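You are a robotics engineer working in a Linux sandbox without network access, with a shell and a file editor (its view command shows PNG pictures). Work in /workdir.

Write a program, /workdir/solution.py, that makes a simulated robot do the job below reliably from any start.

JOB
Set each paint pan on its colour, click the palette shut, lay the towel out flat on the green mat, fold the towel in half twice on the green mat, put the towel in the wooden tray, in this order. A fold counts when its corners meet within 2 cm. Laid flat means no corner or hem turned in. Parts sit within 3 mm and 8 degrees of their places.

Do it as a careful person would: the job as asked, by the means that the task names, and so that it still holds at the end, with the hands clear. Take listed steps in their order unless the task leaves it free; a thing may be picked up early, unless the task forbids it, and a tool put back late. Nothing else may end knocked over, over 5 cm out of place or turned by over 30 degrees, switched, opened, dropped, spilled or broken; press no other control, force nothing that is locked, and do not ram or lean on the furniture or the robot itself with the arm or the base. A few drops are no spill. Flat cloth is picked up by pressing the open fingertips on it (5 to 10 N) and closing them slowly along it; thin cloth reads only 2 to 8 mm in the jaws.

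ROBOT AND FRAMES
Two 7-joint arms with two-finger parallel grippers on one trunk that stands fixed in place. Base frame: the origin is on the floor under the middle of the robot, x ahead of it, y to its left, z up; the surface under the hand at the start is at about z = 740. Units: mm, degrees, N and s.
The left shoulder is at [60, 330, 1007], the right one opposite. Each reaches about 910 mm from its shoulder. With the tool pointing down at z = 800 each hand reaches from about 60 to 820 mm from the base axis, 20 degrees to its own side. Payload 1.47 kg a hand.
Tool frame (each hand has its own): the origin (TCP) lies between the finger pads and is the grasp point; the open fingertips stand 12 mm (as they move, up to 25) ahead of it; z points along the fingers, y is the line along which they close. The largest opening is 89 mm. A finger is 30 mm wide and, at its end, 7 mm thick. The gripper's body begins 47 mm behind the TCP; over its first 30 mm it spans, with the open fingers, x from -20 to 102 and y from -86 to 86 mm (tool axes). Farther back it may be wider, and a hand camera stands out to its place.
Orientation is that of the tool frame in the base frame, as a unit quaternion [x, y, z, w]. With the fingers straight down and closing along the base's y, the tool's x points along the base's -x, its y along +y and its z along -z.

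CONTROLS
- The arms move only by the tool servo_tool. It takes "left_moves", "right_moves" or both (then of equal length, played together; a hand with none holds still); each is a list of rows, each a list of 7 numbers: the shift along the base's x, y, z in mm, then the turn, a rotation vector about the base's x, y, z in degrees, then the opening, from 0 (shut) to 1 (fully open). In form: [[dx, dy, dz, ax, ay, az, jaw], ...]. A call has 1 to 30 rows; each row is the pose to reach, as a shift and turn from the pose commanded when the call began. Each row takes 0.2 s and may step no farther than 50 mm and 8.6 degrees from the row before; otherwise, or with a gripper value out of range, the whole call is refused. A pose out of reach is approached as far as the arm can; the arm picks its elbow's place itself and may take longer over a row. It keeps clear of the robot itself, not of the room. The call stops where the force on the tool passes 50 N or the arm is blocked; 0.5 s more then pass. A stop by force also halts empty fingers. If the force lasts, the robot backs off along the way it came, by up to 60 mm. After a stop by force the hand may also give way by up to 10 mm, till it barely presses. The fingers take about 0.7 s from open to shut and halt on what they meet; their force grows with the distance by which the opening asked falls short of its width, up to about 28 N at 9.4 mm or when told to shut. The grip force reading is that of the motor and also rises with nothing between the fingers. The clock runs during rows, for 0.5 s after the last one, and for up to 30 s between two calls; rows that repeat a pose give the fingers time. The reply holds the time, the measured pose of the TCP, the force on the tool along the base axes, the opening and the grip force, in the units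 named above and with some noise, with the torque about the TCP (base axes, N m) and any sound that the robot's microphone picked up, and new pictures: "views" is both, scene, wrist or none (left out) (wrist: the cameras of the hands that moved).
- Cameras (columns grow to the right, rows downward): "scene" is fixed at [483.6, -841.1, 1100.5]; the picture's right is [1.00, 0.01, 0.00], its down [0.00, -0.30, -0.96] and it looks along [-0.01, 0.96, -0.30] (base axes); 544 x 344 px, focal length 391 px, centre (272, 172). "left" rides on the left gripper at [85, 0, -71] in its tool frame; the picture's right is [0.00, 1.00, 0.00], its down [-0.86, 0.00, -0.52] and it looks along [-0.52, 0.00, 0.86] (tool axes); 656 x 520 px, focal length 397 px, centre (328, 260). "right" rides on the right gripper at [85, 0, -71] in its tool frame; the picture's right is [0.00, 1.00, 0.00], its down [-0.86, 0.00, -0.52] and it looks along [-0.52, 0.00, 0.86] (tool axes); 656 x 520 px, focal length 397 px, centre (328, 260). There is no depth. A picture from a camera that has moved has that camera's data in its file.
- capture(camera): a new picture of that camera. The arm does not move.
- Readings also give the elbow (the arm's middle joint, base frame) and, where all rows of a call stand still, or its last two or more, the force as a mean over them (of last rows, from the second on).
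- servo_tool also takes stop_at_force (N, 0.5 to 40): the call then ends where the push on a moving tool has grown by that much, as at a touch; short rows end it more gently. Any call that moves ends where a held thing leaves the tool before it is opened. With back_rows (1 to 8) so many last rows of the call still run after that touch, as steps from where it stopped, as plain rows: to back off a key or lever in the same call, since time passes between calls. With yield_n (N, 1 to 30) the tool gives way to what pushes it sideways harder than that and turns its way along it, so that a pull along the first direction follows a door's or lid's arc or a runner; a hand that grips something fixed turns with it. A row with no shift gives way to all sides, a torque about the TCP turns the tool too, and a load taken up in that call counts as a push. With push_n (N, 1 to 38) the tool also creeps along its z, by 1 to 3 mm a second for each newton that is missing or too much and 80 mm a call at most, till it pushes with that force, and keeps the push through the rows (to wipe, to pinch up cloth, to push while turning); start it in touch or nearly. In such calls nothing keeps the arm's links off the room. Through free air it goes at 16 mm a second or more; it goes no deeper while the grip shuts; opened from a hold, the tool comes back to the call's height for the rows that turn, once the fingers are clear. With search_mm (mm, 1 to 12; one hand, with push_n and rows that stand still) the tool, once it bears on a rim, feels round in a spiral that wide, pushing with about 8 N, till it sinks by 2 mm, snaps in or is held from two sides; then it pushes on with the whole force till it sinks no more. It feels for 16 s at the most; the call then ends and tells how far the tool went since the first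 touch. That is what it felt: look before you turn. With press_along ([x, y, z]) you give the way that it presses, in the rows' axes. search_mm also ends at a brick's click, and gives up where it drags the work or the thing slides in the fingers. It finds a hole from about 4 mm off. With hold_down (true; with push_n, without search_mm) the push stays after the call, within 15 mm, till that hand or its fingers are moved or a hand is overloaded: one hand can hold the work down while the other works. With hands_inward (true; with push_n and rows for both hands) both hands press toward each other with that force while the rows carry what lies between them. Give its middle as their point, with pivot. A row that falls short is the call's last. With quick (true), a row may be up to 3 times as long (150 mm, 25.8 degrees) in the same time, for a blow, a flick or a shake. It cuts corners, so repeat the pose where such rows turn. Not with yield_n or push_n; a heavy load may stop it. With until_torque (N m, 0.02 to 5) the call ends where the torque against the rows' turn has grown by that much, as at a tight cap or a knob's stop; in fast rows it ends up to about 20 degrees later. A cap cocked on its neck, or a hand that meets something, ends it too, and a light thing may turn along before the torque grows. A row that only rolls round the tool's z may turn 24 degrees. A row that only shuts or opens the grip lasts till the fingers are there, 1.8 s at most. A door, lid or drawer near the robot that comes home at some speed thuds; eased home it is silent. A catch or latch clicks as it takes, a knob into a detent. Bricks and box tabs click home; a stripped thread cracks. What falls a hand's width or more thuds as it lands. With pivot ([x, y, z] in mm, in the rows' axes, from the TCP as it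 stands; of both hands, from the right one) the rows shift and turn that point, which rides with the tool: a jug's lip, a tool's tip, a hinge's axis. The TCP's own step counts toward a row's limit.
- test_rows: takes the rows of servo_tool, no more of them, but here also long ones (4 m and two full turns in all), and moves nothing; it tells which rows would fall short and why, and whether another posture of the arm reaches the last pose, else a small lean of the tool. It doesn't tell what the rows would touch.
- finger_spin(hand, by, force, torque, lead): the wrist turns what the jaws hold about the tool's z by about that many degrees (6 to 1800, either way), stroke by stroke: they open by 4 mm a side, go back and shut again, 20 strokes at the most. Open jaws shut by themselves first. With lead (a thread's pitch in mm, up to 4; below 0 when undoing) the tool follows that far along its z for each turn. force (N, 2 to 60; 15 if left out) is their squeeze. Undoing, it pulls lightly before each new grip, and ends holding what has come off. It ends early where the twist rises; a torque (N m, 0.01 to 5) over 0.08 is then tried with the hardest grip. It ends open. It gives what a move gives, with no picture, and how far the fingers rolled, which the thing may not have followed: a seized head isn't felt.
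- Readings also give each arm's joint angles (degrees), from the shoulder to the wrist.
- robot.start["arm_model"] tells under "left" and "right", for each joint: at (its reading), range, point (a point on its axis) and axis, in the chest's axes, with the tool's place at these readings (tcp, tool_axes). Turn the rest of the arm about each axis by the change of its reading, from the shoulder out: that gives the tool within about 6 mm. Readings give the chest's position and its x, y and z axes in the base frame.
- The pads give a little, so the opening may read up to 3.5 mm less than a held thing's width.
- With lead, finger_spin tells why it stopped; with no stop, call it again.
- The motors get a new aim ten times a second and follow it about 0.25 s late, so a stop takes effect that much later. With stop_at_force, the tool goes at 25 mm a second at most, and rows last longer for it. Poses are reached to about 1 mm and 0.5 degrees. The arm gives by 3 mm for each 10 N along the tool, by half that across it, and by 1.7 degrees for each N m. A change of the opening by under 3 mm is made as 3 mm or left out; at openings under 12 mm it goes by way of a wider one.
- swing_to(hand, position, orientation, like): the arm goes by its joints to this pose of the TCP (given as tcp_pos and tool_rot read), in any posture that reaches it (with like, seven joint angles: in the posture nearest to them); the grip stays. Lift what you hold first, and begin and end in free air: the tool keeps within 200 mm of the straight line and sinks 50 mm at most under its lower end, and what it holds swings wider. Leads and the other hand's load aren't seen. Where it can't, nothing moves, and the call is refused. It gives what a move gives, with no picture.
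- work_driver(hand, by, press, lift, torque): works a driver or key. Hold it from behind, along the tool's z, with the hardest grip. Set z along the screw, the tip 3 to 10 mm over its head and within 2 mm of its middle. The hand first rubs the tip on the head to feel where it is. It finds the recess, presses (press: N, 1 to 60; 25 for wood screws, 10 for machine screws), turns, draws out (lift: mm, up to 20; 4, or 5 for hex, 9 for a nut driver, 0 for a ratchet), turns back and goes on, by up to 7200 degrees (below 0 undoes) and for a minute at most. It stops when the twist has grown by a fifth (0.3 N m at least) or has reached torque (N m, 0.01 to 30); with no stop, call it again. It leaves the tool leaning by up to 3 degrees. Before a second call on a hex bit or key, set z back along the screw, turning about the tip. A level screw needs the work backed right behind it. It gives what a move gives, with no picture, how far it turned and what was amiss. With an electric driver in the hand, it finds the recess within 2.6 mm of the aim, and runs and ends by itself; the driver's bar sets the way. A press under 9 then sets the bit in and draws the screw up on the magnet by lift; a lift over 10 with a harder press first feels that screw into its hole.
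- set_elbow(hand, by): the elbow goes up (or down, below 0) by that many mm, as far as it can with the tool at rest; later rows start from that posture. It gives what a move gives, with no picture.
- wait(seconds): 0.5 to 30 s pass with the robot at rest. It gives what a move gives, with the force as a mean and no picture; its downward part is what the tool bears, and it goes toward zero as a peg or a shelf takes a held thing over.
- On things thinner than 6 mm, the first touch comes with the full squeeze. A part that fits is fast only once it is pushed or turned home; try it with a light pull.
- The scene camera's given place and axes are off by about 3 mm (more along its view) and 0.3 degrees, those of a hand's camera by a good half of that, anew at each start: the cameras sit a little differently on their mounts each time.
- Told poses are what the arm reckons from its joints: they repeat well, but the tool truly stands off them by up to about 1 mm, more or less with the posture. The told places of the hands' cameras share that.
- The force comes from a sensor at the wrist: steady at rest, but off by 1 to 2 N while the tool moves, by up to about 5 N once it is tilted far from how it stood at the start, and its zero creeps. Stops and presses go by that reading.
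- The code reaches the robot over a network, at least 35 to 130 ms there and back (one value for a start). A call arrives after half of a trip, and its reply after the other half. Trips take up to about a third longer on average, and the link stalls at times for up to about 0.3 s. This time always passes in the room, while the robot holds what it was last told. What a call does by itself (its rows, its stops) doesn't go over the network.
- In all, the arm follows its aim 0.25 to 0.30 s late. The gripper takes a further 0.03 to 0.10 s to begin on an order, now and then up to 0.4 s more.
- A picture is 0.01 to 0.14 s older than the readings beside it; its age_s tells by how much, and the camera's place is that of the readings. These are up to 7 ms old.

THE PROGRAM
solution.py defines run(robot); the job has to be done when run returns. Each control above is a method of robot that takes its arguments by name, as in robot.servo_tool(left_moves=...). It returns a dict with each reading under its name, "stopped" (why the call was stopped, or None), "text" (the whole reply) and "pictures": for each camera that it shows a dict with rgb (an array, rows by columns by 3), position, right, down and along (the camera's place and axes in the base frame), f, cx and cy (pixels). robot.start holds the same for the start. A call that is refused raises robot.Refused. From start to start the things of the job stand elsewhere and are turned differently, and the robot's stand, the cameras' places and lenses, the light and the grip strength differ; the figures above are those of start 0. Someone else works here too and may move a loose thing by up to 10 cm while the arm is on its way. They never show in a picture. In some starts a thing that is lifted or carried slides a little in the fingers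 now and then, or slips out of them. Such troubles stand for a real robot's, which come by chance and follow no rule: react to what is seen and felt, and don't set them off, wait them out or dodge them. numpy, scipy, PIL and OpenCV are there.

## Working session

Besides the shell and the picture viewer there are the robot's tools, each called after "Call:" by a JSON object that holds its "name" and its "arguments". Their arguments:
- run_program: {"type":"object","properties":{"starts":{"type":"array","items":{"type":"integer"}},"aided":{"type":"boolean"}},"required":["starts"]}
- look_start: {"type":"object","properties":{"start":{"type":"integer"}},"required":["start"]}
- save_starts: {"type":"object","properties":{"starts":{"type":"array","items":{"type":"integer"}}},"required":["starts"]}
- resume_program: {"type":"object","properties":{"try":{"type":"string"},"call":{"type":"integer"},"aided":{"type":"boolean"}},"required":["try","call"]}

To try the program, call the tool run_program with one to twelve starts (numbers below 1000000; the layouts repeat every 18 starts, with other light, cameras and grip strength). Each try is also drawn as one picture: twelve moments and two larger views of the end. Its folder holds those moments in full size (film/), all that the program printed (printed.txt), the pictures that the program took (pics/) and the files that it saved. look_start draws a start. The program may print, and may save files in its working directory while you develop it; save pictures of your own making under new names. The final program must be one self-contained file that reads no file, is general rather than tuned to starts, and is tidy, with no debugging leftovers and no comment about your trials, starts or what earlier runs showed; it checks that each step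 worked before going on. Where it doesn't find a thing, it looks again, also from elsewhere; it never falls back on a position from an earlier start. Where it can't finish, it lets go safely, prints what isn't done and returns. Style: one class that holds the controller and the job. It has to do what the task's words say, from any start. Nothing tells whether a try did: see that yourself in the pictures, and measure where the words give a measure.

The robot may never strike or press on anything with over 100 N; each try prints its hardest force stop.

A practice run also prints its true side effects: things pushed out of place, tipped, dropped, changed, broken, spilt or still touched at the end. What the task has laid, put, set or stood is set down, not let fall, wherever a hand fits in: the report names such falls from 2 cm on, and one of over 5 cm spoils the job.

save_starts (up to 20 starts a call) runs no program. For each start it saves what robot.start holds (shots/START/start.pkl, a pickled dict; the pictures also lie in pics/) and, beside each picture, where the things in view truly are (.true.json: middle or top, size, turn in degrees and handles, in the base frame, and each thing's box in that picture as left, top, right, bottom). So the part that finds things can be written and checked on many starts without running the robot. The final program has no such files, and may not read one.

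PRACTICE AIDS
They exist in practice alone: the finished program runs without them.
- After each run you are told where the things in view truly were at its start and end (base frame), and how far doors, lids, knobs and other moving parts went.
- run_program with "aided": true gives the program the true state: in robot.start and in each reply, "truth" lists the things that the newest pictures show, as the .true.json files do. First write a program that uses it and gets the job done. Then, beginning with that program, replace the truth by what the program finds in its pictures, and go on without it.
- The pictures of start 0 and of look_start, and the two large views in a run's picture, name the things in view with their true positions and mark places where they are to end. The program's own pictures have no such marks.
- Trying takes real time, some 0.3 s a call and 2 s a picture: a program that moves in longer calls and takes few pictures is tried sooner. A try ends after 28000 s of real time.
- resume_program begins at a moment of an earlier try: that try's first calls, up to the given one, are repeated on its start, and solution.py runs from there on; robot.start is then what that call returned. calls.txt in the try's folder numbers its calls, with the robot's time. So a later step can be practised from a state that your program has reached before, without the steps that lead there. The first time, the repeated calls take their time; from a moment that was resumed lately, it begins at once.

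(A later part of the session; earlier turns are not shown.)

```bash
cd /workdir && cat mk.sh && cat body.py && wc -l p*.py dev.py && cat p3_towel.py
```

```text
#!/bin/bash
cd /workdir; cat p0_head.py p1_ctl.py $(ls p2_*.py 2>/dev/null) p3_towel.py $(ls p4_*.py 2>/dev/null) dev.py exp.py body.py > solution.py; python3 -m py_compile solution.py; date

def run(robot):
    j = Job(robot)
    known_mat(j, 490, 305)
    for h in HANDS: j.cmd[h][6] = 48
    j.take_long_hem = j.lay_by_hem = lambda: None
    try:
        j.lay_out()
        note('FLAT', j)
    except (Unfinished, Mishap) as e:
        builtins.print('UNFINISHED', e)
  218 p0_head.py
  163 p1_ctl.py
  413 p2_paints.py
  456 p3_towel.py
  169 p4_fold.py
   70 dev.py
 1489 total
    # ------------------------------------------------------------------ the mat and the towel on it

    @staticmethod
    def green(rgb):
        """Where a plan view shows the mat, grid lines included."""
        tint = chroma(cv2.blur(rgb, (3, 3)))
        sure = (tint[..., 0] > 0.25) & (tint[..., 0] < 0.65) & (tint[..., 1] > 0.0) & (tint[..., 1] < 0.3)
        u, v = np.median(tint[sure], axis=0) if sure.sum() > 300 else (0.42, 0.12)
        mat = (tint[..., 0] > 0.55 * u) & (tint[..., 1] > v - 0.17)
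        return ~opened(~mat, 2)

    def find_mat(self):
        for eye in ((450, 280, 1270), (450, 180, 1270), (450, 400, 1270)):
            self.move({'left': self.viewpoint('left', eye, vec(eye[0] + 30, eye[1], self.table), above=0)},
                      views='wrist')
            rgb, seen, xy = plan_view(self.picture('left'), (100, -400), (950, 900), self.table + 2, 2.0)
            mat = largest(opened(self.green(rgb) & seen, 8))
            if mat.sum() < 100:
                continue
            box = cv2.minAreaRect(xy[mat].astype(np.float32))
            if min(box[1]) > 560 and max(box[1]) < 650:
                self.mat = cv2.boxPoints(box).astype(float)
                self.mat_low, self.mat_high = self.mat.min(0), self.mat.max(0)
                self.cloth_z = self.table + 2.0
                self.line = max(self.mat_low[1] + 85, 20)
                self.near, self.far = max(self.mat_low[0] + 70, 312), min(self.mat_high[0] - 70, 705)
                self.move({'left': self.parked('left')})
                return
        raise Unfinished('the green mat was not found')

    def on_mat(self, xy, margin):
        inside = np.ones(xy.shape[:-1], bool)
        middle = self.mat.mean(0)
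        for a, b in zip(self.mat, np.roll(self.mat, 1, 0)):
            inside &= (xy - a) @ unit(middle - (a + b) / 2) > margin
        return inside

    def cloth_view(self, hand, low=None, high=None, lift=2.0):
        """Cloth seen on the mat from a hand: its mask, the mask of bare mat, and each cell's place."""
        low, high = (self.mat_low, self.mat_high) if low is None else (low, high)
        rgb, seen, xy = plan_view(self.picture(hand), low, high, self.cloth_z + lift)
        seen &= self.on_mat(xy, 5)
        green = self.green(rgb)
        cloth = largest(closed(opened(seen & ~green, 3), 2))
        cloth = ndimage.binary_fill_holes(cloth)
        self.show(rgb, cloth, seen)
        return cloth, seen & ~cloth, xy

    @staticmethod
    def corner_at(cloth, xy, point):
        """The way into the cloth at a point of its outline, and the angle that the outline makes there."""
        near = cloth & (np.linalg.norm(xy - point, axis=-1) < 45)
        return unit(xy[near].mean(0) - point), 360.0 * near.sum() / (np.pi * 45 ** 2)

    def points_of(self, cloth, bare, xy):
        """The pointed places of the cloth's outline that have bare mat round them, sharpest first."""
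        known = (cloth | bare).astype(np.float32)
        window = disc(40).astype(np.float32)
        angle = 360 * cv2.filter2D(cloth.astype(np.float32), -1, window, borderType=cv2.BORDER_CONSTANT) / window.sum()
        clear = cv2.erode(known, disc(6), borderValue=0) > 0
        rim = cloth & grown(bare, 1) & clear & (angle < 135)
        found = []
        for k in np.argsort(angle[rim]):
            point = xy[rim][k]
            if all(dist(point, other[0]) > 60 for other in found):
                found.append((point, *self.corner_at(cloth, xy, point)))
        return found

    @staticmethod
    def outline(cloth, xy):
        """The four-sided figure that fits the cloth's edge, and how far the edge strays from it."""
        if cloth.sum() < 5000:
            return None, np.inf
        contour = max(cv2.findContours(cloth.astype(np.uint8), cv2.RETR_EXTERNAL, cv2.CHAIN_APPROX_NONE)[0], key=len)
        edge = xy[contour[:, 0, 1], contour[:, 0, 0]]
        quad = cv2.boxPoints(cv2.minAreaRect(edge.astype(np.float32))).astype(float)
        for band in (25, 10, 5):
            lines = []
            for a, b in zip(quad, np.roll(quad, -1, 0)):
                along = unit(b - a)
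                run, off = (edge - a) @ along, (edge - a) @ (along[1], -along[0])
                near = edge[(abs(off) < band) & (run > 15) & (run < dist(a, b) - 15)]
                if len(near) < 40:
                    return quad, np.inf
                lines.append(cv2.fitLine(near.astype(np.float32), cv2.DIST_L1, 0, 0.01, 0.01).ravel())
            quad = np.array([p[2:] + p[:2] * np.linalg.solve(np.stack([p[:2], -q[:2]], 1), q[2:] - p[2:])[0]
                             for p, q in zip(np.roll(lines, 1, 0), lines)], float)
        stray = max(abs(cv2.pointPolygonTest(quad.astype(np.float32), tuple(map(float, p)), True)) for p in edge[::3])
        stray = max(stray, *(np.linalg.norm(edge - corner, axis=1).min() for corner in quad))
        middle = quad.mean(0)
        return np.array(sorted(quad, key=lambda p: heading(p - middle))), stray

    def parked(self, hand):
        xy = (420, self.line + 480) if hand == 'left' else (420, self.mat_low[1] - 200)
        return self.pose(hand, xy, self.table + 300, 0, max(self.cmd[hand][6], 30))

    def survey(self, middle):
        """The cloth on the mat as the left hand sees it from above, with the right hand out of the way."""
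        eye = vec(middle[0] - 60, middle[1], self.cloth_z + 470)
        self.move({'left': self.viewpoint('left', eye, vec(*middle, self.cloth_z)), 'right': self.parked('right')},
                  views='wrist')
        view = self.cloth_view('left')
        for hand in HANDS:
            self.untwist(hand)
        return view

    def towel_view(self, spot):
        """The towel, on the mat or off it, as the right hand sees it from above: its mask and each cell's place."""
        rgb, seen, xy = self.whole_view(self.look_down(spot, 430), self.table + 12, 2.0)
        tint = chroma(cv2.blur(rgb, (3, 3))) - self.grey
        beige = (tint[..., 1] > 0.06) & (tint[..., 1] < 0.4) & (abs(tint[..., 0] + 0.05) < 0.1)
        near = self.on_mat(xy, -80) | self.on_mat(xy + (0, 250), -80) & (xy[..., 0] > self.mat_low[0])
        cloth = seen & near & np.where(self.on_mat(xy, 12), ~self.green(rgb), beige)
        cloth = closed(opened(cloth, 2), 8)
        cloth &= grown(largest(opened(cloth, 14)), 8)
        self.show(rgb, cloth, seen)
        return cloth, xy

    def tips_in_view(self, hand):
        """Where hanging cloth ends, against the mat, in the upside-down picture of a hand: the eye and a ray to each tip."""
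        pic = self.picture(hand)
        rows, columns = np.indices(pic['clear'].shape)
        ground = on_plane(pic, np.dstack([columns, rows]) + 0.5, self.cloth_z)
        seen = ~grown(~pic['clear'], 4) & self.on_mat(ground, 12)
        cloth = seen & ~self.green(pic['rgb'].astype(np.float32))
        ends = np.where(cloth, rows, len(rows)).min(0)
        found = []
        for u in np.argsort(ends)[:np.count_nonzero(ends < len(rows) - 10)]:
            v = ends[u]
            if (v == ends[max(u - 20, 0):u + 21].min() and v > 6 and all(abs(u - tip[0]) > 20 for tip in found)
                    and seen[v - 6:v + 9, u].all() and cloth[v + 8, max(u - 15, 0):u + 16].any()):
                labels = ndimage.label(cloth[v])[0]
                found.append((np.nonzero(labels == labels[u])[0].mean() + 0.5, v))
        self.show_tips(pic, cloth, seen, [found])
        return pic['position'], [ray_to(pic, pixel) for pixel in found]

    def top_corner_side(self, hand, spot):
        """Of a towel doubled along its diagonal: the side that the top half's corner lies on, told by the plaid's slant."""
        rgb, seen, xy = plan_view(self.picture(hand), spot - 65, spot + 65, self.cloth_z + 4)
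        inner = ~grown(self.green(rgb) | ~seen, 6) & (np.linalg.norm(xy - spot, axis=-1) < 55)
        blue = ndimage.gaussian_filter(chroma(rgb)[..., 1], 2.0)
        slopes = (ndimage.sobel(blue, 0) + 1j * ndimage.sobel(blue, 1))[inner]
        score = (slopes ** 4 / (abs(slopes) ** 2 + 1e-9)).sum()
        print('top side', hand, np.degrees(np.angle(score)) / 4 % 90)
        return 'right' if score.imag < 0 else 'left'

    # ------------------------------------------------------------------ handling cloth

    def flush(self, hand, point, z, yaw, jaw):
        """The pose that has both fingertips on the level z."""
        pose = self.pose(hand, point, z, yaw, jaw, give=way(yaw))
        pose[2] += 15 * abs(axes(pose)[2, 0])
        return pose

    def has_cloth(self, hand):
        return self.cmd[hand][6] == 0 and self.opening(hand) > 0.7

    def pinch(self, grips, span, z, press=8.0):
        """Press the open fingertips on the cloth, close them slowly along it and lift; tells whether all hold it."""
        level = {hand: z for hand in grips}

        def pose(hand, jaw, height=0.0, rub=0.0):
            point, yaw = grips[hand]
            return self.flush(hand, point + rub * way(yaw), level[hand] + height, yaw, jaw)

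        self.move({hand: [pose(hand, span, 50), pose(hand, span, 14), pose(hand, span, 5)] + [pose(hand, span)] * 3
                   for hand in grips}, step=[48] + [30] * 5)
        for hand in grips:
            level[hand] -= np.clip(0.5 * (press - self.force(hand)[2]), -6, 6)
        jaws = (*np.linspace(span, 13, int(span / 9)), 0, 0, 0)
        self.move({hand: [pose(hand, jaw, rub=0.6 * (-1) ** k) for k, jaw in enumerate(jaws)] for hand in grips})
        self.move({hand: self.shifted(hand, dz=30) for hand in grips})
        print('PINCH', span, [(hand, self.opening(hand)) for hand in grips])
        return all(self.has_cloth(hand) for hand in grips)

    def slide(self, strokes, press=4.0):
        """Press the fingertips on the cloth and draw it along, from the first point of a stroke to the second."""
        level = {hand: self.cloth_z for hand in strokes}
        yaws = {hand: self.easy_yaw(hand, a, heading(b - a)) for hand, (a, b) in strokes.items()}
        leans = {hand: max((self.pose(hand, p, self.cloth_z, yaws[hand], 13)[4:6] for p in stroke), key=np.linalg.norm)
                 for hand, stroke in strokes.items()}

        def pose(hand, end, height=0.0):
            pose = self.pose(hand, strokes[hand][end], level[hand] + height, yaws[hand], 13, leans[hand])
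            pose[2] += abs(axes(pose)[2, :2]) @ (15, 13)
            return pose

        self.move({hand: [pose(hand, 0, 60), pose(hand, 0, 14), pose(hand, 0, 5)] + [pose(hand, 0)] * 3
                   for hand in strokes}, step=[48] + [30] * 5)
        for hand in strokes:
            level[hand] -= np.clip(0.3 * (press - self.force(hand)[2]), -6, 4)
        self.move({hand: [pose(hand, 0), pose(hand, 1), pose(hand, 1), pose(hand, 1, 45)] for hand in strokes},
                  step=[16, 16, 16, 30])

    def carry(self, ways, **options):
        """Move with cloth in the shut jaws, and make sure that it is still there."""
        self.move(ways, **options)
        if any(self.cmd[hand][6] == 0 and not self.has_cloth(hand) for hand in ways):
            raise Mishap('the towel slipped out')

    def let_go(self, hands, jaw=44.0):
        """Open the jaws slowly and just over the mat, so that a pleat is drawn out, and rise."""
        def pose(hand, jaw, height, rub):
            yaw = self.cmd[hand][3]
            pose = self.pose(hand, self.tips(hand)[:2] + rub * way(yaw), self.tips(hand)[2] + height, yaw, jaw,
                             self.cmd[hand][4:6])
            return pose

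        self.move({hand: [pose(hand, opening, 0, 0.6 * (-1) ** k) for k, opening in enumerate((*np.arange(14, jaw, 9), *[jaw] * 3))]
                   + [pose(hand, jaw, 7, 0), pose(hand, jaw, 70, 0)] for hand in hands}, step=36)

    def set_down(self):
        """After a mishap: lower whatever cloth the hands still hold onto the mat, let go and draw back."""
        held = [hand for hand in HANDS if self.has_cloth(hand)]
        for hand in set(HANDS) - set(held):
            self.move({hand: [self.shifted(hand, dz=50, jaw=44), self.parked(hand)]})
        if held:
            spots = {'right': vec(400, self.line + 40), 'left': vec(400, self.line + 190)}
            high = max(self.table + 150, *(self.tips(hand)[2] for hand in held))
            self.move({hand: [self.pose(hand, spots[hand] + (130, 0), high),
                              self.pose(hand, spots[hand], self.cloth_z + 20)] for hand in held})
            self.let_go(held)
            self.move({hand: self.parked(hand) for hand in held})

    def take_towel(self, spots):
        """Look for the towel from above these places and take it up with the right hand, wherever it lies.

        The end of its outermost fold is tried first, since the towel hangs best from near a corner.
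        """
        for spot in spots:
            for along, inside, turn, span in ((12, 5, 0, 46), (35, 22, 90, 40), (50, 40, 0, 54), (70, 50, 90, 60)):
                cloth, xy = self.towel_view(spot)
                if cloth.sum() < 2000:
                    break
                tip = max(xy[cloth], key=lambda p: p @ way(140))
                yaw = heading(self.corner_at(cloth, xy, tip)[0]) + 45
                point = tip + along * way(yaw) - inside * way(yaw + 90)
                yaw = self.easy_yaw('right', point, yaw + turn)
                print('heap', point, tip, yaw)
                self.move({'right': self.flush('right', point, self.table + 100, yaw, span)})
                if self.pinch({'right': (point, yaw)}, span, self.table + 4, 7):
                    self.facing['right'] = 0.0
                    spot = self.hang_at('right')
                    return self.hang_up('right', point + 50 * unit(spot + (100, 0) - point))
                self.move({'right': self.shifted('right', dz=40, jaw=44)})
        raise Unfinished('the towel could not be found and picked up')

    def take_corner(self, hand, point, inward):
        """Look at a corner from close by and pinch a pleat across it, well clear of its tip."""
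        out = heading(point - SHOULDER[hand][:2])
        yaw = out + wrap(heading(inward) + 90 * SIDE[hand] - out)
        yaw = yaw if abs(yaw - out) < 135 else self.easy_yaw(hand, point, yaw)
        for span in (46, 54, 60):
            self.move({hand: self.flush(hand, point + 30 * inward, self.cloth_z + 90, yaw, span)}, views='wrist')
            found = [p for p in self.points_of(*self.cloth_view(hand, point - 130, point + 130)) if dist(p[0], point) < 70]
            print('corner', hand, point.round(), inward.round(2), found)
            if not found:
                raise Mishap('the corner is not where it was seen')
            point, inward, _ = min(found, key=lambda p: dist(p[0], point))
            yaw += wrap(heading(inward) + 90 - yaw, 180)
            self.facing[hand] = wrap(yaw - heading(inward))
            if self.pinch({hand: (point + (span - 2) * inward, yaw)}, span, self.cloth_z, 8 + 2 * (span > 46)):
                return
        raise Mishap('the corner cannot be pinched up')

    def hang_at(self, hand):
        """Where the towel hangs from a hand, so that the other one sees it against the mat."""
        edge = self.mat_low[1]
        return vec(self.mat_low[0] + 295, max(edge + 190, 130) if hand == 'left' else np.clip(300, edge + 220, edge + 330))

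    def hanging(self, hand, height, twist=0.0):
        """The pose in which the towel hangs over the mat from a hand that points outward, turned by twist."""
        spot = self.hang_at(hand)
        out = heading(spot - SHOULDER[hand][:2]) + twist
        lean = self.pose(hand, spot + 19 * way(out), self.cloth_z + 600, out, lean=45 * way(out), give=way(out))[4:6]
        return self.pose(hand, spot + 19 * way(out), self.cloth_z + height, out, lean=lean)

    def hang_up(self, hand, by):
        """Draw the towel up by way of a place; its tail is left on the mat, so that it doesn't swing."""
        free = OTHER[hand]
        aside = self.hang_at(hand) + (-30, 290 * SIDE[free])
        clear = self.pose(free, aside, self.cloth_z + 260, 90 * SIDE[free], FULL)
        self.carry({hand: self.pose(hand, by, self.cloth_z + 190), free: clear})
        self.untwist(free)
        self.carry({hand: [self.hanging(hand, 370)] * 4})

    def aslant(self, hand):
        """The way in which a hand points at the towel that hangs from the other one, with its wrist clear of its stops."""
        return heading(self.hang_at(OTHER[hand]) - SHOULDER[hand][:2]) + (-55 if hand == 'left' else 42)

    def lowest_tip(self, hand, height, twist):
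        """Lower the hanging towel until the other hand sees its lowest tip, at rest and just over the mat, from two places."""
        free, spot, gaze = OTHER[hand], self.hang_at(hand), self.aslant(OTHER[hand])
        views = [sideways(vec(*(spot - 185 * way(gaze + turn)), self.cloth_z + 135), gaze + turn / 2, 50, FULL)
                 for turn in (-20, 20)]
        self.carry({hand: [self.hanging(hand, height, twist)] * 6, free: views[0]}, step=20)
        before, last = (None, []), None
        for count in range(24):
            self.carry({hand: [self.hanging(hand, height, twist)] * 3, free: views[count % 2]}, views='wrist')
            eye, rays = self.tips_in_view(free)
            eye = eye - (0, 0, height)
            found = [crossing(eye, u, before[0], v) for u in rays for v in before[1]]
            print('stereo', height, [((p + (0, 0, height)).round().tolist(), round(m, 1)) for p, m in found if m < 9])
            found = [point for point, miss in found if miss < 5 and dist(point[:2], spot) < 160]
            tip = min(found, key=lambda point: point[2]) if found else None
            if found:
                clear = tip[2] + height - self.cloth_z
                if clear > 10 and clear < 38 and last is not None and dist(tip, last) < 5 + count / 2:
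                    return (tip + last) / 2 + (0, 0, height)
                height += 30 if clear <= 10 else -min(clear - 24, 30) if clear >= 38 else 0
            elif not rays or count % 4 == 3:
                height -= 30
            before, last = (eye, rays), tip
        raise Mishap('the lowest corner of the towel is not to be seen')

    def take_lowest(self, hand, height):
        """The other hand takes the lowest corner by its faces; returns how far that hung from this one."""
        free = OTHER[hand]
        for twist in (0, 40, -40, 0):
            tip = self.lowest_tip(hand, height, twist)
            length, height = dist(tip, self.cmd[hand][:3]), self.tips(hand)[2] - self.cloth_z + 20
            true = min(self.T, key=lambda p: p[2])
            note(f'TIP {tip.round()} err {(tip - true).round()} L {length:.0f} tw {twist:.0f}', self)
            point = vec(*tip[:2], self.cloth_z + 139)
            path = [sideways(point, self.aslant(free), pitch, 80, back) for pitch, back in ((30, 130), (5, 90), (5, -5))]
            self.carry({hand: self.shifted(hand, dz=point[2] - 14 - tip[2]), free: path}, step=[48, 48, 30])
            self.move({free: self.shifted(free, jaw=0)})
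            note(f'BITE {free} {self.opening(free)}', self)
            if self.has_cloth(free) and self.opening(free) < 6:
                self.facing[free] = 180.0
                return length
            self.move({free: path[::-1]})
        raise Mishap('the lowest corner of the towel cannot be taken')

    def abreast(self, right, span, height, inward):
        """Poses of both hands side by side, each turned so that the cloth leaves it the given way."""
        poses = {}
        for hand in HANDS:
            point = right + (0, span * (hand == 'left'))
            out = heading(point - SHOULDER[hand][:2])
            turn = wrap(inward * -SIDE[hand] + self.facing[hand] - out - 30 * SIDE[hand]) + 30 * SIDE[hand]
            poses[hand] = self.pose(hand, point, self.cloth_z + height, out + np.clip(turn, -165, 165))
        return poses

    def stretch(self, right, spans, height, inward):
        """Raise both hands and part them until the cloth between them is taut; returns their distance."""
        for span in spans:
            self.carry({hand: [pose] * 3 for hand, pose in self.abreast(right, span, height, inward).items()})
            pull = (self.force('right') - self.force('left'))[1] / 2
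            print('stretch', span, pull)
            if pull > 0.6:
                return span - min(3 * pull, 8)
        return span

    def lay(self, right, span, inward, path, **options):
        """Lay down the sheet that hangs between the hands; path tells their x, height and how far they close in."""
        poses = [self.abreast(right + (x, close), span - 2 * close, height, inward) for x, height, close in path]
        self.carry({hand: [pose[hand] for pose in poses] for hand in HANDS}, **options)

    # ------------------------------------------------------------------ spreading the towel

    def lay_triangle(self, hand, length):
        """Lay the towel, held by opposite corners, down doubled, and let this hand go."""
        right = vec(self.mat_low[0] + 425, self.line - 50)
        self.carry(self.abreast(right + (-200, 40), length - 110, 330, 90))
        span = self.stretch(right - (330, 0), np.arange(min(length, 450) - 10, length + 25, 12), 280, 90)
        self.lay(right, span, 90, [(-280, 185, 0), (-160, 150, 0), (-40, 40, 0), (0, 4, 0)], step=36)
        self.let_go([hand], 30)

    def long_hem_end(self, hand):
        """Look at the triangle: the side of its top corner, and that corner if a long hem runs from it to the holding hand."""
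        held = self.tips(OTHER[hand])[:2]
        middle = held + (-95, 235 * SIDE[hand])
        self.move({hand: self.viewpoint(hand, vec(*middle, self.cloth_z + 400), vec(*middle, self.cloth_z))}, views='wrist')
        side = self.top_corner_side(hand, middle)
        points = self.points_of(*self.cloth_view(hand))
        note(f'TRI {hand} top {side} {[(round(held[0] - p[0][0]), round(heading(p[1])), round(p[2]), round(dist(p[0], held))) for p in points if p[0][0] < held[0] - 110]}', self)
        for point, inward, angle in points:
            askew = wrap(heading(held - point) - heading(inward) + 45 * SIDE[hand])
            if side == hand and point[0] < held[0] - 110 and 320 < dist(point, held) < 420 and angle < 112 and abs(askew) < 22:
                return side, (point, inward)
        return side, None

    def take_long_hem(self):
        """From any hold of the right hand, take the lowest corner in turn until two opposite ones are held.

        The towel is then laid down as a triangle, and one hand gives up its hold for the top half's corner.
        """
        holder, side, height = 'right', 'right', 460.0
        for turn in range(7):
            length = self.take_lowest(holder, height)
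            hand = side if length > 440 and turn % 3 else holder
            self.lay_triangle(hand, length)
            side, corner = self.long_hem_end(hand)
            holder, height = OTHER[hand], 495.0
            held = self.tips(holder)[:2]
            if corner:
                break
            self.hang_up(holder, held + (-60, 60 * SIDE[hand]))
        else:
            raise Mishap('no long hem was found')
        point, inward = corner
        if dist(point, held) < 378 or point[0] > held[0] - 215:
            along = way(SIDE[hand] * 130)
            self.slide({hand: (point + 22 * inward, held + 372 * along)}, 3)
            point, inward = held + 388 * along, way(-SIDE[hand] * 5)
        self.take_corner(hand, point, inward)
        self.carry(self.abreast(vec(held[0] - 60, self.line + 20), 300, 170, 45))

    def lay_by_hem(self):
        """Let the sheet hang by the long hem in the hands and lay it down, trailing away from the robot."""
        right = vec(self.near + 25, self.line)
        span = self.stretch(right + (320, 0), range(290, 370, 12), 320, 45)
        note(f'HEM {span}', self)
        path = [(330, 300, 0), (215, 215, 0), (55, 70, 0), (-25, 45, 0), (-25, 30, 0), (0, 1.5, 6)]
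        self.lay(right, span, 45, path, step=[48, 36, 36, 30, 20, 14])
        self.let_go(HANDS, 48)

    def smooth(self, cloth, xy, forward):
        """Draw the towel along by a long hem, and a little away from any gap in its outline; returns its new middle.

        What trails is pulled straight by the mat, and a hem that is tucked under rolls out.
        """
        middle, sides, yaw = cv2.minAreaRect(xy[cloth].astype(np.float32))
        if not 330 < max(sides) < 440 or min(sides) < 150 or abs(wrap(yaw + 90 * (sides[0] > sides[1]), 180)) > 30:
            raise Mishap('the towel does not lie open')
        local = placed(vec(0, 0, -wrap(yaw, 90)), xy - middle)
        inner = ndimage.distance_transform_edt(cloth) > 21
        starts = {hand: xy[inner][np.argmax(local[inner] @ (forward, SIDE[hand]))] for hand in HANDS}
        gap = opened((abs(local) < np.sort(sides) / 2).all(-1) & ~cloth, 4)
        aside = -local[gap][:, 1].sum() / (gap.sum() + 300) / 3
        if max(sides) < TOWEL[0] - 20:
            aside = -70 * np.sign(middle[1] - self.line - 170)
        y = np.clip((starts['left'] + starts['right'])[1] / 2 + aside, self.line + 135, self.line + 205)
        end, half = vec(self.far if forward > 0 else self.near, y), dist(*starts.values()) / 2 + 2
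        print('smooth', starts, end, aside, gap.sum())
        self.slide({hand: (starts[hand], end + (0, half * SIDE[hand])) for hand in HANDS})
        return end - (125 * forward, 0)

    def lay_out(self):
        """Lay the towel down by a long hem and draw it to and fro until it is flat; returns its corners."""
        self.take_long_hem()
        self.lay_by_hem()
        middle = vec(self.near + 140, self.line + 165)
        for count in range(7):
            cloth, _, xy = self.survey(middle)
            quad, stray = self.outline(cloth, xy)
            if quad is None:
                raise Mishap('the towel is not on the mat')
            sides = np.linalg.norm(quad - np.roll(quad, 1, 0), axis=1)
            note(f'sides {sides.round()} {stray:.0f}', self)
            if stray < 8 + count / 2 and abs(sides - np.tile(TOWEL, 2) + 5).max() < 11 + count / 2:
                return quad
            if count < 6:
                middle = self.smooth(cloth, xy, (-1) ** count)
        raise Mishap('the towel does not come to lie flat')
```

```bash
cd /workdir && cat p0_head.py p1_ctl.py dev.py
```

```text
"""Fill and shut a paint palette, then spread, fold and put away a towel."""
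import cv2
import numpy as np
from scipy import interpolate, ndimage, optimize
from scipy.spatial.transform import Rotation as Rot

HANDS = ('left', 'right')
OTHER = {'left': 'right', 'right': 'left'}
SIDE = {'left': 1.0, 'right': -1.0}
SHOULDER = {'left': np.array([60.0, 330.0, 1007.0]), 'right': np.array([60.0, -330.0, 1007.0])}
FULL = 88.8                                      # largest opening of the jaws
EYE = np.array([85.0, 0.0, -71.0])               # hand camera in the tool frame
GAZE = np.array([-0.515, 0.0, 0.857])            # and the way it looks
WELLS, PITCH = 7, 23.0                           # the palette's row of wells
WELL, FRAME, FRAME_TOP = (21.0, 32.0), (167.0, 41.0), 11.0
PAN_LENGTH, PAN_TOP, PAN_SEAT = 30.0, 15.0, 5.0   # a pan, and the height of a well's floor
SLAB = (16.4, 27.2)                              # the paint in it
LID, LID_TOP = (176.0, 50.0), 19.5
TRAY, TRAY_TOP = (250.0, 195.0), 25.0
TOWEL = (400.0, 300.0)
SLANT = 45.0                                     # the way the doubled towel is laid, so that both hands reach its end


class Unfinished(Exception):
    """A step of the job could not be done."""


class Mishap(Exception):
    """A try at a step went wrong; the step can be begun again."""


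def vec(*values):
    return np.array(values, float)


def unit(v):
    v = np.asarray(v, float)
    return v / max(np.linalg.norm(v), 1e-9)


def dist(a, b):
    return float(np.linalg.norm(np.asarray(a, float) - b))


def heading(v):
    return float(np.degrees(np.arctan2(v[1], v[0])))


def way(deg):
    return vec(np.cos(np.radians(deg)), np.sin(np.radians(deg)))


def wrap(deg, period=360.0):
    return (deg + period / 2) % period - period / 2


def disc(radius):
    return cv2.getStructuringElement(cv2.MORPH_ELLIPSE, (2 * radius + 1, 2 * radius + 1))


def opened(mask, radius):
    return cv2.morphologyEx(mask.astype(np.uint8), cv2.MORPH_OPEN, disc(radius)) > 0


def closed(mask, radius):
    return cv2.morphologyEx(mask.astype(np.uint8), cv2.MORPH_CLOSE, disc(radius)) > 0


def grown(mask, radius):
    return cv2.dilate(mask.astype(np.uint8), disc(radius)) > 0


def largest(mask):
    labels, count = ndimage.label(mask)
    if count == 0:
        return mask
    return labels == 1 + np.argmax(np.bincount(labels.ravel())[1:])


def axes(pose):
    """Tool axes of a pose [x, y, z, yaw of the camera's side, lean along x, lean along y, opening]."""
    lean = Rot.from_rotvec([pose[5], -pose[4], 0], degrees=True)
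    return (lean * Rot.from_euler('z', pose[3], degrees=True)).as_matrix() @ np.diag([1.0, -1.0, -1.0])


def swing(a, b):
    """The turn in degrees from one pose to another, if it went at its fastest rate all the way."""
    frames = Rot.from_matrix([axes(pose) for pose in np.linspace(a, b, 9)])
    return 8 * np.degrees((frames[1:] * frames[:-1].inv()).magnitude().max())


def ahead(opening):
    """How far the fingertips stand ahead of the TCP; they swing on a link as they close."""
    return np.sqrt(55.0 ** 2 - (opening / 2 - 8.9) ** 2) - 30.0


def aimed(tips, z, x, jaw, near):
    """The pose with the fingertips at tips and these tool axes, and with its yaw nearest to near."""
    lean = unit(z[:2]) * np.degrees(np.arccos(np.clip(-z[2], -1, 1)))
    side = Rot.from_rotvec([lean[1], -lean[0], 0], degrees=True).inv().apply(x)
    return vec(*(tips - z * ahead(jaw)), near + wrap(heading(side) - near), *lean, jaw)


def sideways(point, azimuth, pitch, jaw, back=0.0):
    """The pose that points at a place from the side, with the camera underneath."""
    z, _, up = Rot.from_euler('ZY', [azimuth, pitch], degrees=True).as_matrix().T
    return aimed(point + (ahead(jaw) - back) * z, z, -up, jaw, azimuth - 180 * np.sign(azimuth))


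def hem_axes(tilt, roll):
    """The ways into the doubled towel and along its short hem, when that end is tilted up and rolled."""
    return Rot.from_euler('ZYX', [SLANT, tilt, -roll], degrees=True).as_matrix().T[:2]


def project(pic, points):
    d = np.asarray(points, float) - pic['position']
    depth = np.maximum(d @ pic['along'], 1.0)
    return np.stack([pic['cx'] + pic['f'] * (d @ pic['right']) / depth,
                     pic['cy'] + pic['f'] * (d @ pic['down']) / depth], -1)


def ray_to(pic, pixels):
    px = np.asarray(pixels, float)
    return (pic['along'] + (px[..., :1] - pic['cx']) / pic['f'] * pic['right']
            + (px[..., 1:] - pic['cy']) / pic['f'] * pic['down'])


def on_plane(pic, pixels, z):
    ray = ray_to(pic, pixels)
    return (pic['position'] + ray * (z - pic['position'][2]) / np.minimum(ray[..., 2:], -1e-6))[..., :2]


def crossing(a, u, b, v):
    """The point where the rays from a along u and from b along v come nearest, and by how much they miss."""
    s, t = np.linalg.lstsq(np.stack([u, -v], 1), b - a, rcond=None)[0]
    return (a + s * u + b + t * v) / 2, dist(a + s * u, b + t * v)


def plan_view(pic, low, high, z, cell=1.0):
    """The picture as it falls on the level plane z: colours, where it is valid, and each cell's place."""
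    x, y = np.meshgrid(np.arange(low[0], high[0], cell), np.arange(low[1], high[1], cell), indexing='ij')
    px = project(pic, np.dstack([x, y, np.full_like(x, z)])).astype(np.float32) - 0.5
    rgb = cv2.remap(pic['rgb'].astype(np.float32), px, None, cv2.INTER_LINEAR)
    seen = cv2.remap(pic['clear'].astype(np.uint8), px, None, cv2.INTER_NEAREST) > 0
    return rgb, seen, np.dstack([x, y])


def chroma(rgb):
    """Log ratios of green to red and of green to blue, which shade leaves alone."""
    log = np.log(np.asarray(rgb, np.float32) + 6.0)
    return np.stack([log[..., 1] - log[..., 0], log[..., 1] - log[..., 2]], -1)


def placed(place, points):
    """Points given in the frame of a thing that stands at place = (x, y, yaw)."""
    points = np.asarray(points, float)
    return place[:2] + points[..., :1] * way(place[2]) + points[..., 1:] * way(place[2] + 90)


def border(size, middle=(0.0, 0.0), gap=1.0):
    """Points along a rectangle's sides, each with its outward normal."""
    rows = []
    for k in (0, 1):
        half = size[1 - k] / 2 - 1.5
        for run in np.linspace(-half, half, int(2 * half / gap) + 1):
            for sign in (-1, 1):
                rows.append([*np.roll([sign * size[k] / 2, run], k) + middle, *np.roll([sign, 0], k)])
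    return np.array(rows, float)


def fit_edges(pic, inside, edges, guess, z, slack=(4.0, 6.0), depth=0.7, wall=0.0):
    """The place near guess where a thing's top edges lie best on the picture, and how well they do (0 to 1).

    inside is a picture that falls by about 1 across an edge. Where a side is in view, its edge counts less;
    for a thing of one colour, wall is the height of that side, and its lower edge is taken.
    """
    inside = np.where(pic['clear'], inside, np.nan).astype(np.float32)
    outward = placed(vec(0, 0, guess[2]), edges[:, 2:])
    facing = ((pic['position'][:2] - placed(guess, edges[:, :2])) * outward).sum(1)
    weight = np.where(facing > 0.1 * (pic['position'][2] - z), 1.0 if wall else 0.35, 1.0)
    level = (z - wall * (facing > 0))[:, None]
    probes = np.stack([edges[:, :2] - depth * edges[:, 2:], edges[:, :2] + depth * edges[:, 2:]])
    best, shift, turn = np.array(guess, float), *slack
    for count in (int(shift / depth) + 1, 2, 2, 2):
        grid = np.stack(np.meshgrid(*[np.linspace(-shift, shift, 2 * count + 1)] * 2), -1).reshape(-1, 2)
        found = []
        for yaw in best[2] + np.unique(np.linspace(-turn, turn, 7 if count > 2 else 5)):
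            xy = placed(vec(*best[:2], yaw), probes)[:, None] + grid[:, None]
            px = project(pic, np.concatenate([xy, level + 0 * xy[..., :1]], -1)).astype(np.float32) - 0.5
            inner, outer = (cv2.remap(inside, p, None, cv2.INTER_LINEAR, borderValue=np.nan) for p in px)
            counts = np.isfinite(inner - outer) * weight
            score = (np.tanh(np.nan_to_num(inner - outer)) * counts).sum(1) / (counts.sum(1) + 12)
            found.append((score.max(), *(best[:2] + grid[score.argmax()]), yaw))
        score, *best = max(found)
        best, shift, turn = np.array(best), shift / count, turn / 2.5
    return best, score


def colour_at(pic, place, size, z):
    """The median colour of a level rectangle."""
    grid = np.stack(np.meshgrid(*(np.linspace(-s / 2, s / 2, 9) for s in size)), -1)
    px = project(pic, np.dstack([placed(place, grid), np.full((9, 9), z)])).astype(np.float32) - 0.5
    return np.median(cv2.remap(pic['rgb'], px, None, cv2.INTER_LINEAR).reshape(-1, 3), axis=0)


def boxes(mask, xy, size, slack):
    """The places of those patches of a plan view's mask that are rectangles of about this size."""
    labels, _ = ndimage.label(mask)
    cell = dist(xy[0, 0], xy[0, 1])
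    found = []
    for k in np.nonzero(np.bincount(labels.ravel())[1:] * cell ** 2 > 0.5 * (size[0] - slack) * (size[1] - slack))[0]:
        points = xy[labels == k + 1].astype(np.float32)
        middle, sides, yaw = cv2.minAreaRect(points)
        if (sides[0] > sides[1]) != (size[0] > size[1]):
            sides, yaw = sides[::-1], yaw + 90
        if max(abs(np.subtract(sides, size))) < slack and len(points) * cell ** 2 > 0.7 * sides[0] * sides[1]:
            found.append(vec(*middle, yaw))
    return found
class Job:
    def __init__(self, robot):
        self.robot = robot
        self.state = robot.start
        self.cmd = {hand: self.measured(hand) for hand in HANDS}
        for pose in self.cmd.values():
            pose[6] *= pose[6] > 12
        self.table = 740.0
        self.mat = self.palette = None
        self.facing, self.heard = {}, ''
        self.sunk = {hand: 0.0 for hand in HANDS}
        self.filled, self.taken, self.gripped, self.bias = 0, None, PAN_LENGTH, vec(0, 0)

    # ------------------------------------------------------------------ moving

    def measured(self, hand):
        x, _, z = Rot.from_quat(self.state[hand + '_tool_rot']).as_matrix().T
        place, jaw = np.array(self.state[hand + '_tcp_pos'], float), self.opening(hand)
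        guess = heading(place - SHOULDER[hand]) + SIDE[hand] * self.state[hand + '_joint angles'][6]
        return aimed(place + z * ahead(jaw), z, x, jaw, guess)

    def opening(self, hand):
        return float(self.state[hand + '_opening'])

    def force(self, hand):
        return np.array(self.state.get(hand + '_mean force', self.state[hand + '_wrist_force']), float)

    def tips(self, hand):
        pose = self.cmd[hand]
        return pose[:3] + axes(pose)[:, 2] * ahead(pose[6])

    @staticmethod
    def reaches(hand, pose):
        along = axes(pose)[:, 2]
        wrist = pose[:3] - 247 * along - SHOULDER[hand]
        return np.linalg.norm(wrist - 76 * unit(wrist - along * (wrist @ along))) < 634

    @staticmethod
    def easy_yaw(hand, xy, yaw):
        """Of the two turns that close along the same line, the one farther from the wrist's stops."""
        out = heading(np.asarray(xy[:2]) - SHOULDER[hand][:2])
        return out + wrap(yaw - out, 180)

    def pose(self, hand, xy, z, yaw=None, jaw=None, lean=(0, 0), give=None):
        """The pose with the fingertips at xy, z. Where reach is short, the tool leans along give."""
        yaw = self.cmd[hand][3] if yaw is None else yaw
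        jaw = self.cmd[hand][6] if jaw is None else jaw
        out = unit(np.asarray(xy[:2]) - SHOULDER[hand][:2])
        give = out if give is None else unit(give) * np.sign(out @ give)
        pose = vec(0, 0, 0, yaw, *lean, jaw)
        for _ in range(80):
            pose[:3] = vec(xy[0], xy[1], z) - axes(pose)[:, 2] * ahead(jaw)
            if self.reaches(hand, pose):
                break
            pose[4:6] += give
        return pose

    def viewpoint(self, hand, eye, target, yaw=0.0, jaw=FULL, above=10.0):
        """The pose whose camera, near eye, has target some degrees above the picture's middle."""
        gaze = Rot.from_euler('y', above, degrees=True).apply(GAZE)
        eye, pose = np.array(eye, float), vec(0, 0, 0, yaw, 0, 0, jaw)
        for _ in range(60):
            for _ in range(8):
                pose[4:6] += np.degrees(unit(target - eye) - axes(pose) @ gaze)[:2]
            pose[:3] = eye - axes(pose) @ EYE
            if self.reaches(hand, pose):
                break
            eye += 8 * unit(SHOULDER[hand] - eye)
        return pose

    def call(self, name, **args):
        self.state = getattr(self.robot, name)(**args)
        self.heard += ' '.join(line for line in self.state['text'].split('\n') if line.startswith('heard'))
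        return self.state

    def move(self, ways, step=48.0, views=None, **options):
        """Take each hand through its list of poses; tells whether all of them got to the end."""
        ways = {hand: np.atleast_2d(np.array(poses, float)) for hand, poses in ways.items()}
        count = max(len(poses) for poses in ways.values())
        last = {hand: self.cmd[hand] for hand in ways}
        path = {hand: [] for hand in ways}
        for k, length in enumerate(np.broadcast_to(step, count)):
            goal = {hand: poses[min(k, len(poses) - 1)] for hand, poses in ways.items()}
            rows = max(max(dist(goal[h][:3], last[h][:3]) / length, swing(last[h], goal[h]) / 8.2) for h in ways)
            rows = max(1, int(np.ceil(rows - 1e-6)))
            for hand in ways:
                path[hand] += list(np.linspace(last[hand], goal[hand], rows + 1)[1:])
            last = goal
        while True:
            size = min(30, *(len(poses) for poses in path.values()))
            while any(dist(p[3:6], self.cmd[h][3:6]) > 170 for h in path for p in path[h][:size]):
                size -= 1
            part = {hand: poses[:size] for hand, poses in path.items()}
            path = {hand: poses[size:] for hand, poses in path.items()}
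            final = not any(len(poses) for poses in path.values())
            if not self.play(part, **options, **({'views': views} if views and final else {})):
                return False
            if final:
                return True

    def play(self, part, **options):
        rows = {}
        for hand, poses in part.items():
            back = axes(self.cmd[hand]).T
            rows[hand + '_moves'] = [
                [float(v) for v in (*(p[:3] - self.cmd[hand][:3]),
                                    *Rot.from_matrix(axes(p) @ back).as_rotvec(degrees=True),
                                    np.clip(p[6] / FULL, 0, 1))] for p in poses]
        reply = self.call('servo_tool', **rows, **options)
        whole = not reply['stopped'] and 'out of reach' not in reply['text']
        for hand, poses in part.items():
            self.cmd[hand] = poses[-1].copy()
            if not whole or 'push_n' in options:
                self.cmd[hand][:6] = self.measured(hand)[:6]
        return whole

    def untwist(self, hand):
        """With the hand high in free air, bring the elbow back into the arm's plane."""
        joints = self.state[hand + '_joint angles']
        if abs(joints[2]) > 40:
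            out = heading(self.cmd[hand][:2] - SHOULDER[hand][:2])
            try:
                self.call('swing_to', hand=hand, position=self.state[hand + '_tcp_pos'],
                          orientation=self.state[hand + '_tool_rot'], like=[out, 0, 0, 110, 0, 70, joints[6]])
            except self.robot.Refused:
                return
            self.cmd[hand][:6] = self.measured(hand)[:6]

    def shifted(self, hand, dx=0.0, dy=0.0, dz=0.0, jaw=None):
        pose = self.cmd[hand] + vec(dx, dy, dz, 0, 0, 0, 0)
        pose[6] = pose[6] if jaw is None else jaw
        return pose

    def pause(self, hands, rows=2, views=None):
        self.move({hand: [self.cmd[hand]] * rows for hand in hands}, views=views)

    # ------------------------------------------------------------------ seeing

    def picture(self, hand):
        """The hand camera's picture from where the hand is now, with its own fingers masked."""
        pictures = self.state.get('pictures') or {}
        pic = dict(pictures[hand] if hand in pictures else self.robot.capture(camera=hand)['pictures'][hand])
        for key in ('position', 'right', 'down', 'along'):
            pic[key] = np.array(pic[key], float)
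        pic['position'] += self.sunk[hand] * pic['along']
        pic['clear'] = self.finger_mask(pic, self.opening(hand))
        return pic

    @staticmethod
    def finger_mask(pic, opening):
        lens = dict(pic, position=EYE, right=vec(0, 1, 0), down=np.cross(GAZE, [0, 1, 0]), along=GAZE)
        clear = np.ones(pic['rgb'].shape[:2], np.uint8)
        half, end = opening / 2, ahead(opening)
        for sign in (-1, 1):
            for solid in ([(16, half - 1, end + 1), (16, half + 8, end + 1), (16, half - 1, end - 50), (16, half + 8, end - 50)],
                          [(16, half, end - 19), (16, half + 12, end - 19), (16, half, end - 50), (16, half + 13, end - 50)],
                          [(15, half + 2, end - 42), (15, half + 18, end - 44), (15, 14, -66), (15, 42, -66)]):
                points = [(s * x, sign * y, z) for x, y, z in solid for s in (-1, 1)]
                cv2.fillConvexPoly(clear, cv2.convexHull(project(lens, points).astype(np.int32)), 0)
        clear[[0, -1]] = 0
        clear[:, [0, -1]] = 0
        return clear > 0


import time, pickle, builtins
LOG = open('log.txt', 'w') if __import__('os').getcwd().count('runs') else None
def print(*a, **k): builtins.print(*a, **k, file=LOG, flush=True)
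def show(self, rgb, mask, seen=None):
    im = np.clip(rgb[:, :, ::-1], 0, 255).astype(np.uint8).copy()
    if seen is not None: im[~seen] //= 2
    cs, _ = cv2.findContours(mask.astype(np.uint8), cv2.RETR_LIST, cv2.CHAIN_APPROX_NONE)
    cv2.drawContours(im, cs, -1, (0, 0, 255), 1)
    self.shown = getattr(self, 'shown', 0) + 1
    cv2.imwrite(f'v{self.shown:02d}_{self.ncall}.png', im[::-1, ::-1])
def truth(r):
    for t in r.get('truth', []):
        if t['name'] == 'towel':
            T = np.array(t['own_corners'])
            print('    TOWEL', T.astype(int).tolist(), t['lies_open'], t['top_z'], [round(dist(T[a], T[b])) for a, b in ((0, 3), (1, 2), (0, 1), (2, 3), (0, 2), (1, 3))])
            return np.array(t['own_corners'])
def call(self, name, **kw):
    t = time.time(); c0 = self.state['clock']
    self.state = r = getattr(self.robot, name)(**kw)
    self.ncall += 1
    self.heard += ' '.join(line for line in self.state['text'].split('\n') if line.startswith('heard'))
    notes = [l[:70] for l in r['text'].split('\n') if not l.startswith(('left_', 'right_', 'chest', 'clock', 'left joints', 'right joints'))]
    print(f"[{self.ncall} {name[:5]} t={r['clock']} +{r['clock']-c0:.1f} real {time.time()-t:.0f}]", *[f"{h[0]} {' '.join(f'{v:g}' for v in self.measured(h).round(1))} F{np.round(self.force(h),1).tolist()} g{r[h+'_finger_force']:.0f} q{[int(r[h+'_joint angles'][i]) for i in (0,1,2,3,4,5,6)]}".replace(', ',',') for h in HANDS if h + '_moves' in kw or kw.get('hand') == h], *notes)
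    if r.get('pictures') and not getattr(self, 'quiet', 0): self.T = truth(r)
    return r
Job.show = show; Job.call = call; Job.ncall = 0
def known_mat(j, cx, cy):
    j.mat = np.array([[-1, -1], [-1, 1], [1, 1], [1, -1]]) * 300.0 + (cx, cy)
    j.mat_low, j.mat_high = j.mat.min(0), j.mat.max(0); j.cloth_z = 742.0; j.line = max(j.mat_low[1] + 85, 20); j.near, j.far = max(j.mat_low[0] + 70, 312), min(j.mat_high[0] - 70, 705)
def gaps(j):
    T = j.T[:, :2]
    print('   GAPS', [round(dist(T[a], T[b])) for a, b in ((0, 3), (1, 2), (0, 1), (2, 3), (0, 2), (1, 3))])
def snap(j, hand, tag, target, r=110, flip=False):
    pic = j.picture(hand)
    u, v = project(pic, target).astype(int)
    im = cv2.copyMakeBorder(pic['rgb'][:, :, ::-1].copy(), 300, 300, 300, 300, 0)
    im = im[v + 300 - r:v + 300 + r, u + 300 - int(1.3 * r):u + 300 + int(1.3 * r)]
    cv2.imwrite(f's_{tag}.png', im[::-1, ::-1] if flip else im)
def rep(j, tag, u, n):
    print('   UN', tag, (j.T[:, :2] @ u).round().astype(int).tolist(), (j.T[:, :2] @ n).round().astype(int).tolist(), j.T[:, 2].astype(int).tolist())
def halves(j, q):
    order = np.argsort(q @ way(45))
    return q[order[:2]].mean(0), q[order[2:]].mean(0)
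def gaps3(j):
    T = j.T
    print('   GAPS3', [round(dist(T[a], T[b])) for a, b in ((0, 3), (1, 2), (0, 1), (2, 3), (0, 2), (1, 3))])

def parts(j):
    for t in j.state.get('truth', []):
        if t['name'] in ('paint pan', 'palette lid', 'pocket palette'): print('   TRUE', t['name'], t['centre'], t['yaw'], t['tilt'], t['foot_top_z'])

def grey(j):
    pic = j.look_down(j.right_of_mat()[0], 430)
    tints = chroma(pic['rgb'][pic['clear']])
    j.grey = np.median(tints[(abs(tints) < 0.2).all(1)], axis=0); print('grey', j.grey)

def note(text, j):
    T = getattr(j, 'T', None)
    g = [round(dist(T[a], T[b])) for a, b in ((0, 3), (1, 2), (0, 1), (2, 3), (0, 2), (1, 3))] if T is not None else ''
    builtins.print(j.ncall, text, g); print('NOTE', j.ncall, text, g)

def show_tips(self, pic, cloth, seen, found):
    im = pic['rgb'][:, :, ::-1].copy(); im[~seen] //= 2
    cs, _ = cv2.findContours(cloth.astype(np.uint8), cv2.RETR_LIST, cv2.CHAIN_APPROX_NONE); cv2.drawContours(im, cs, -1, (0, 0, 255), 1)
    for f in found:
        for p in f: cv2.circle(im, (int(p[0]), int(p[1])), 4, (0, 255, 255), 1)
    self.shown = getattr(self, 'shown', 0) + 1
    cv2.imwrite(f't{self.shown:02d}_{self.ncall}.png', im[::-1, ::-1][:330])
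Job.show_tips = show_tips
```

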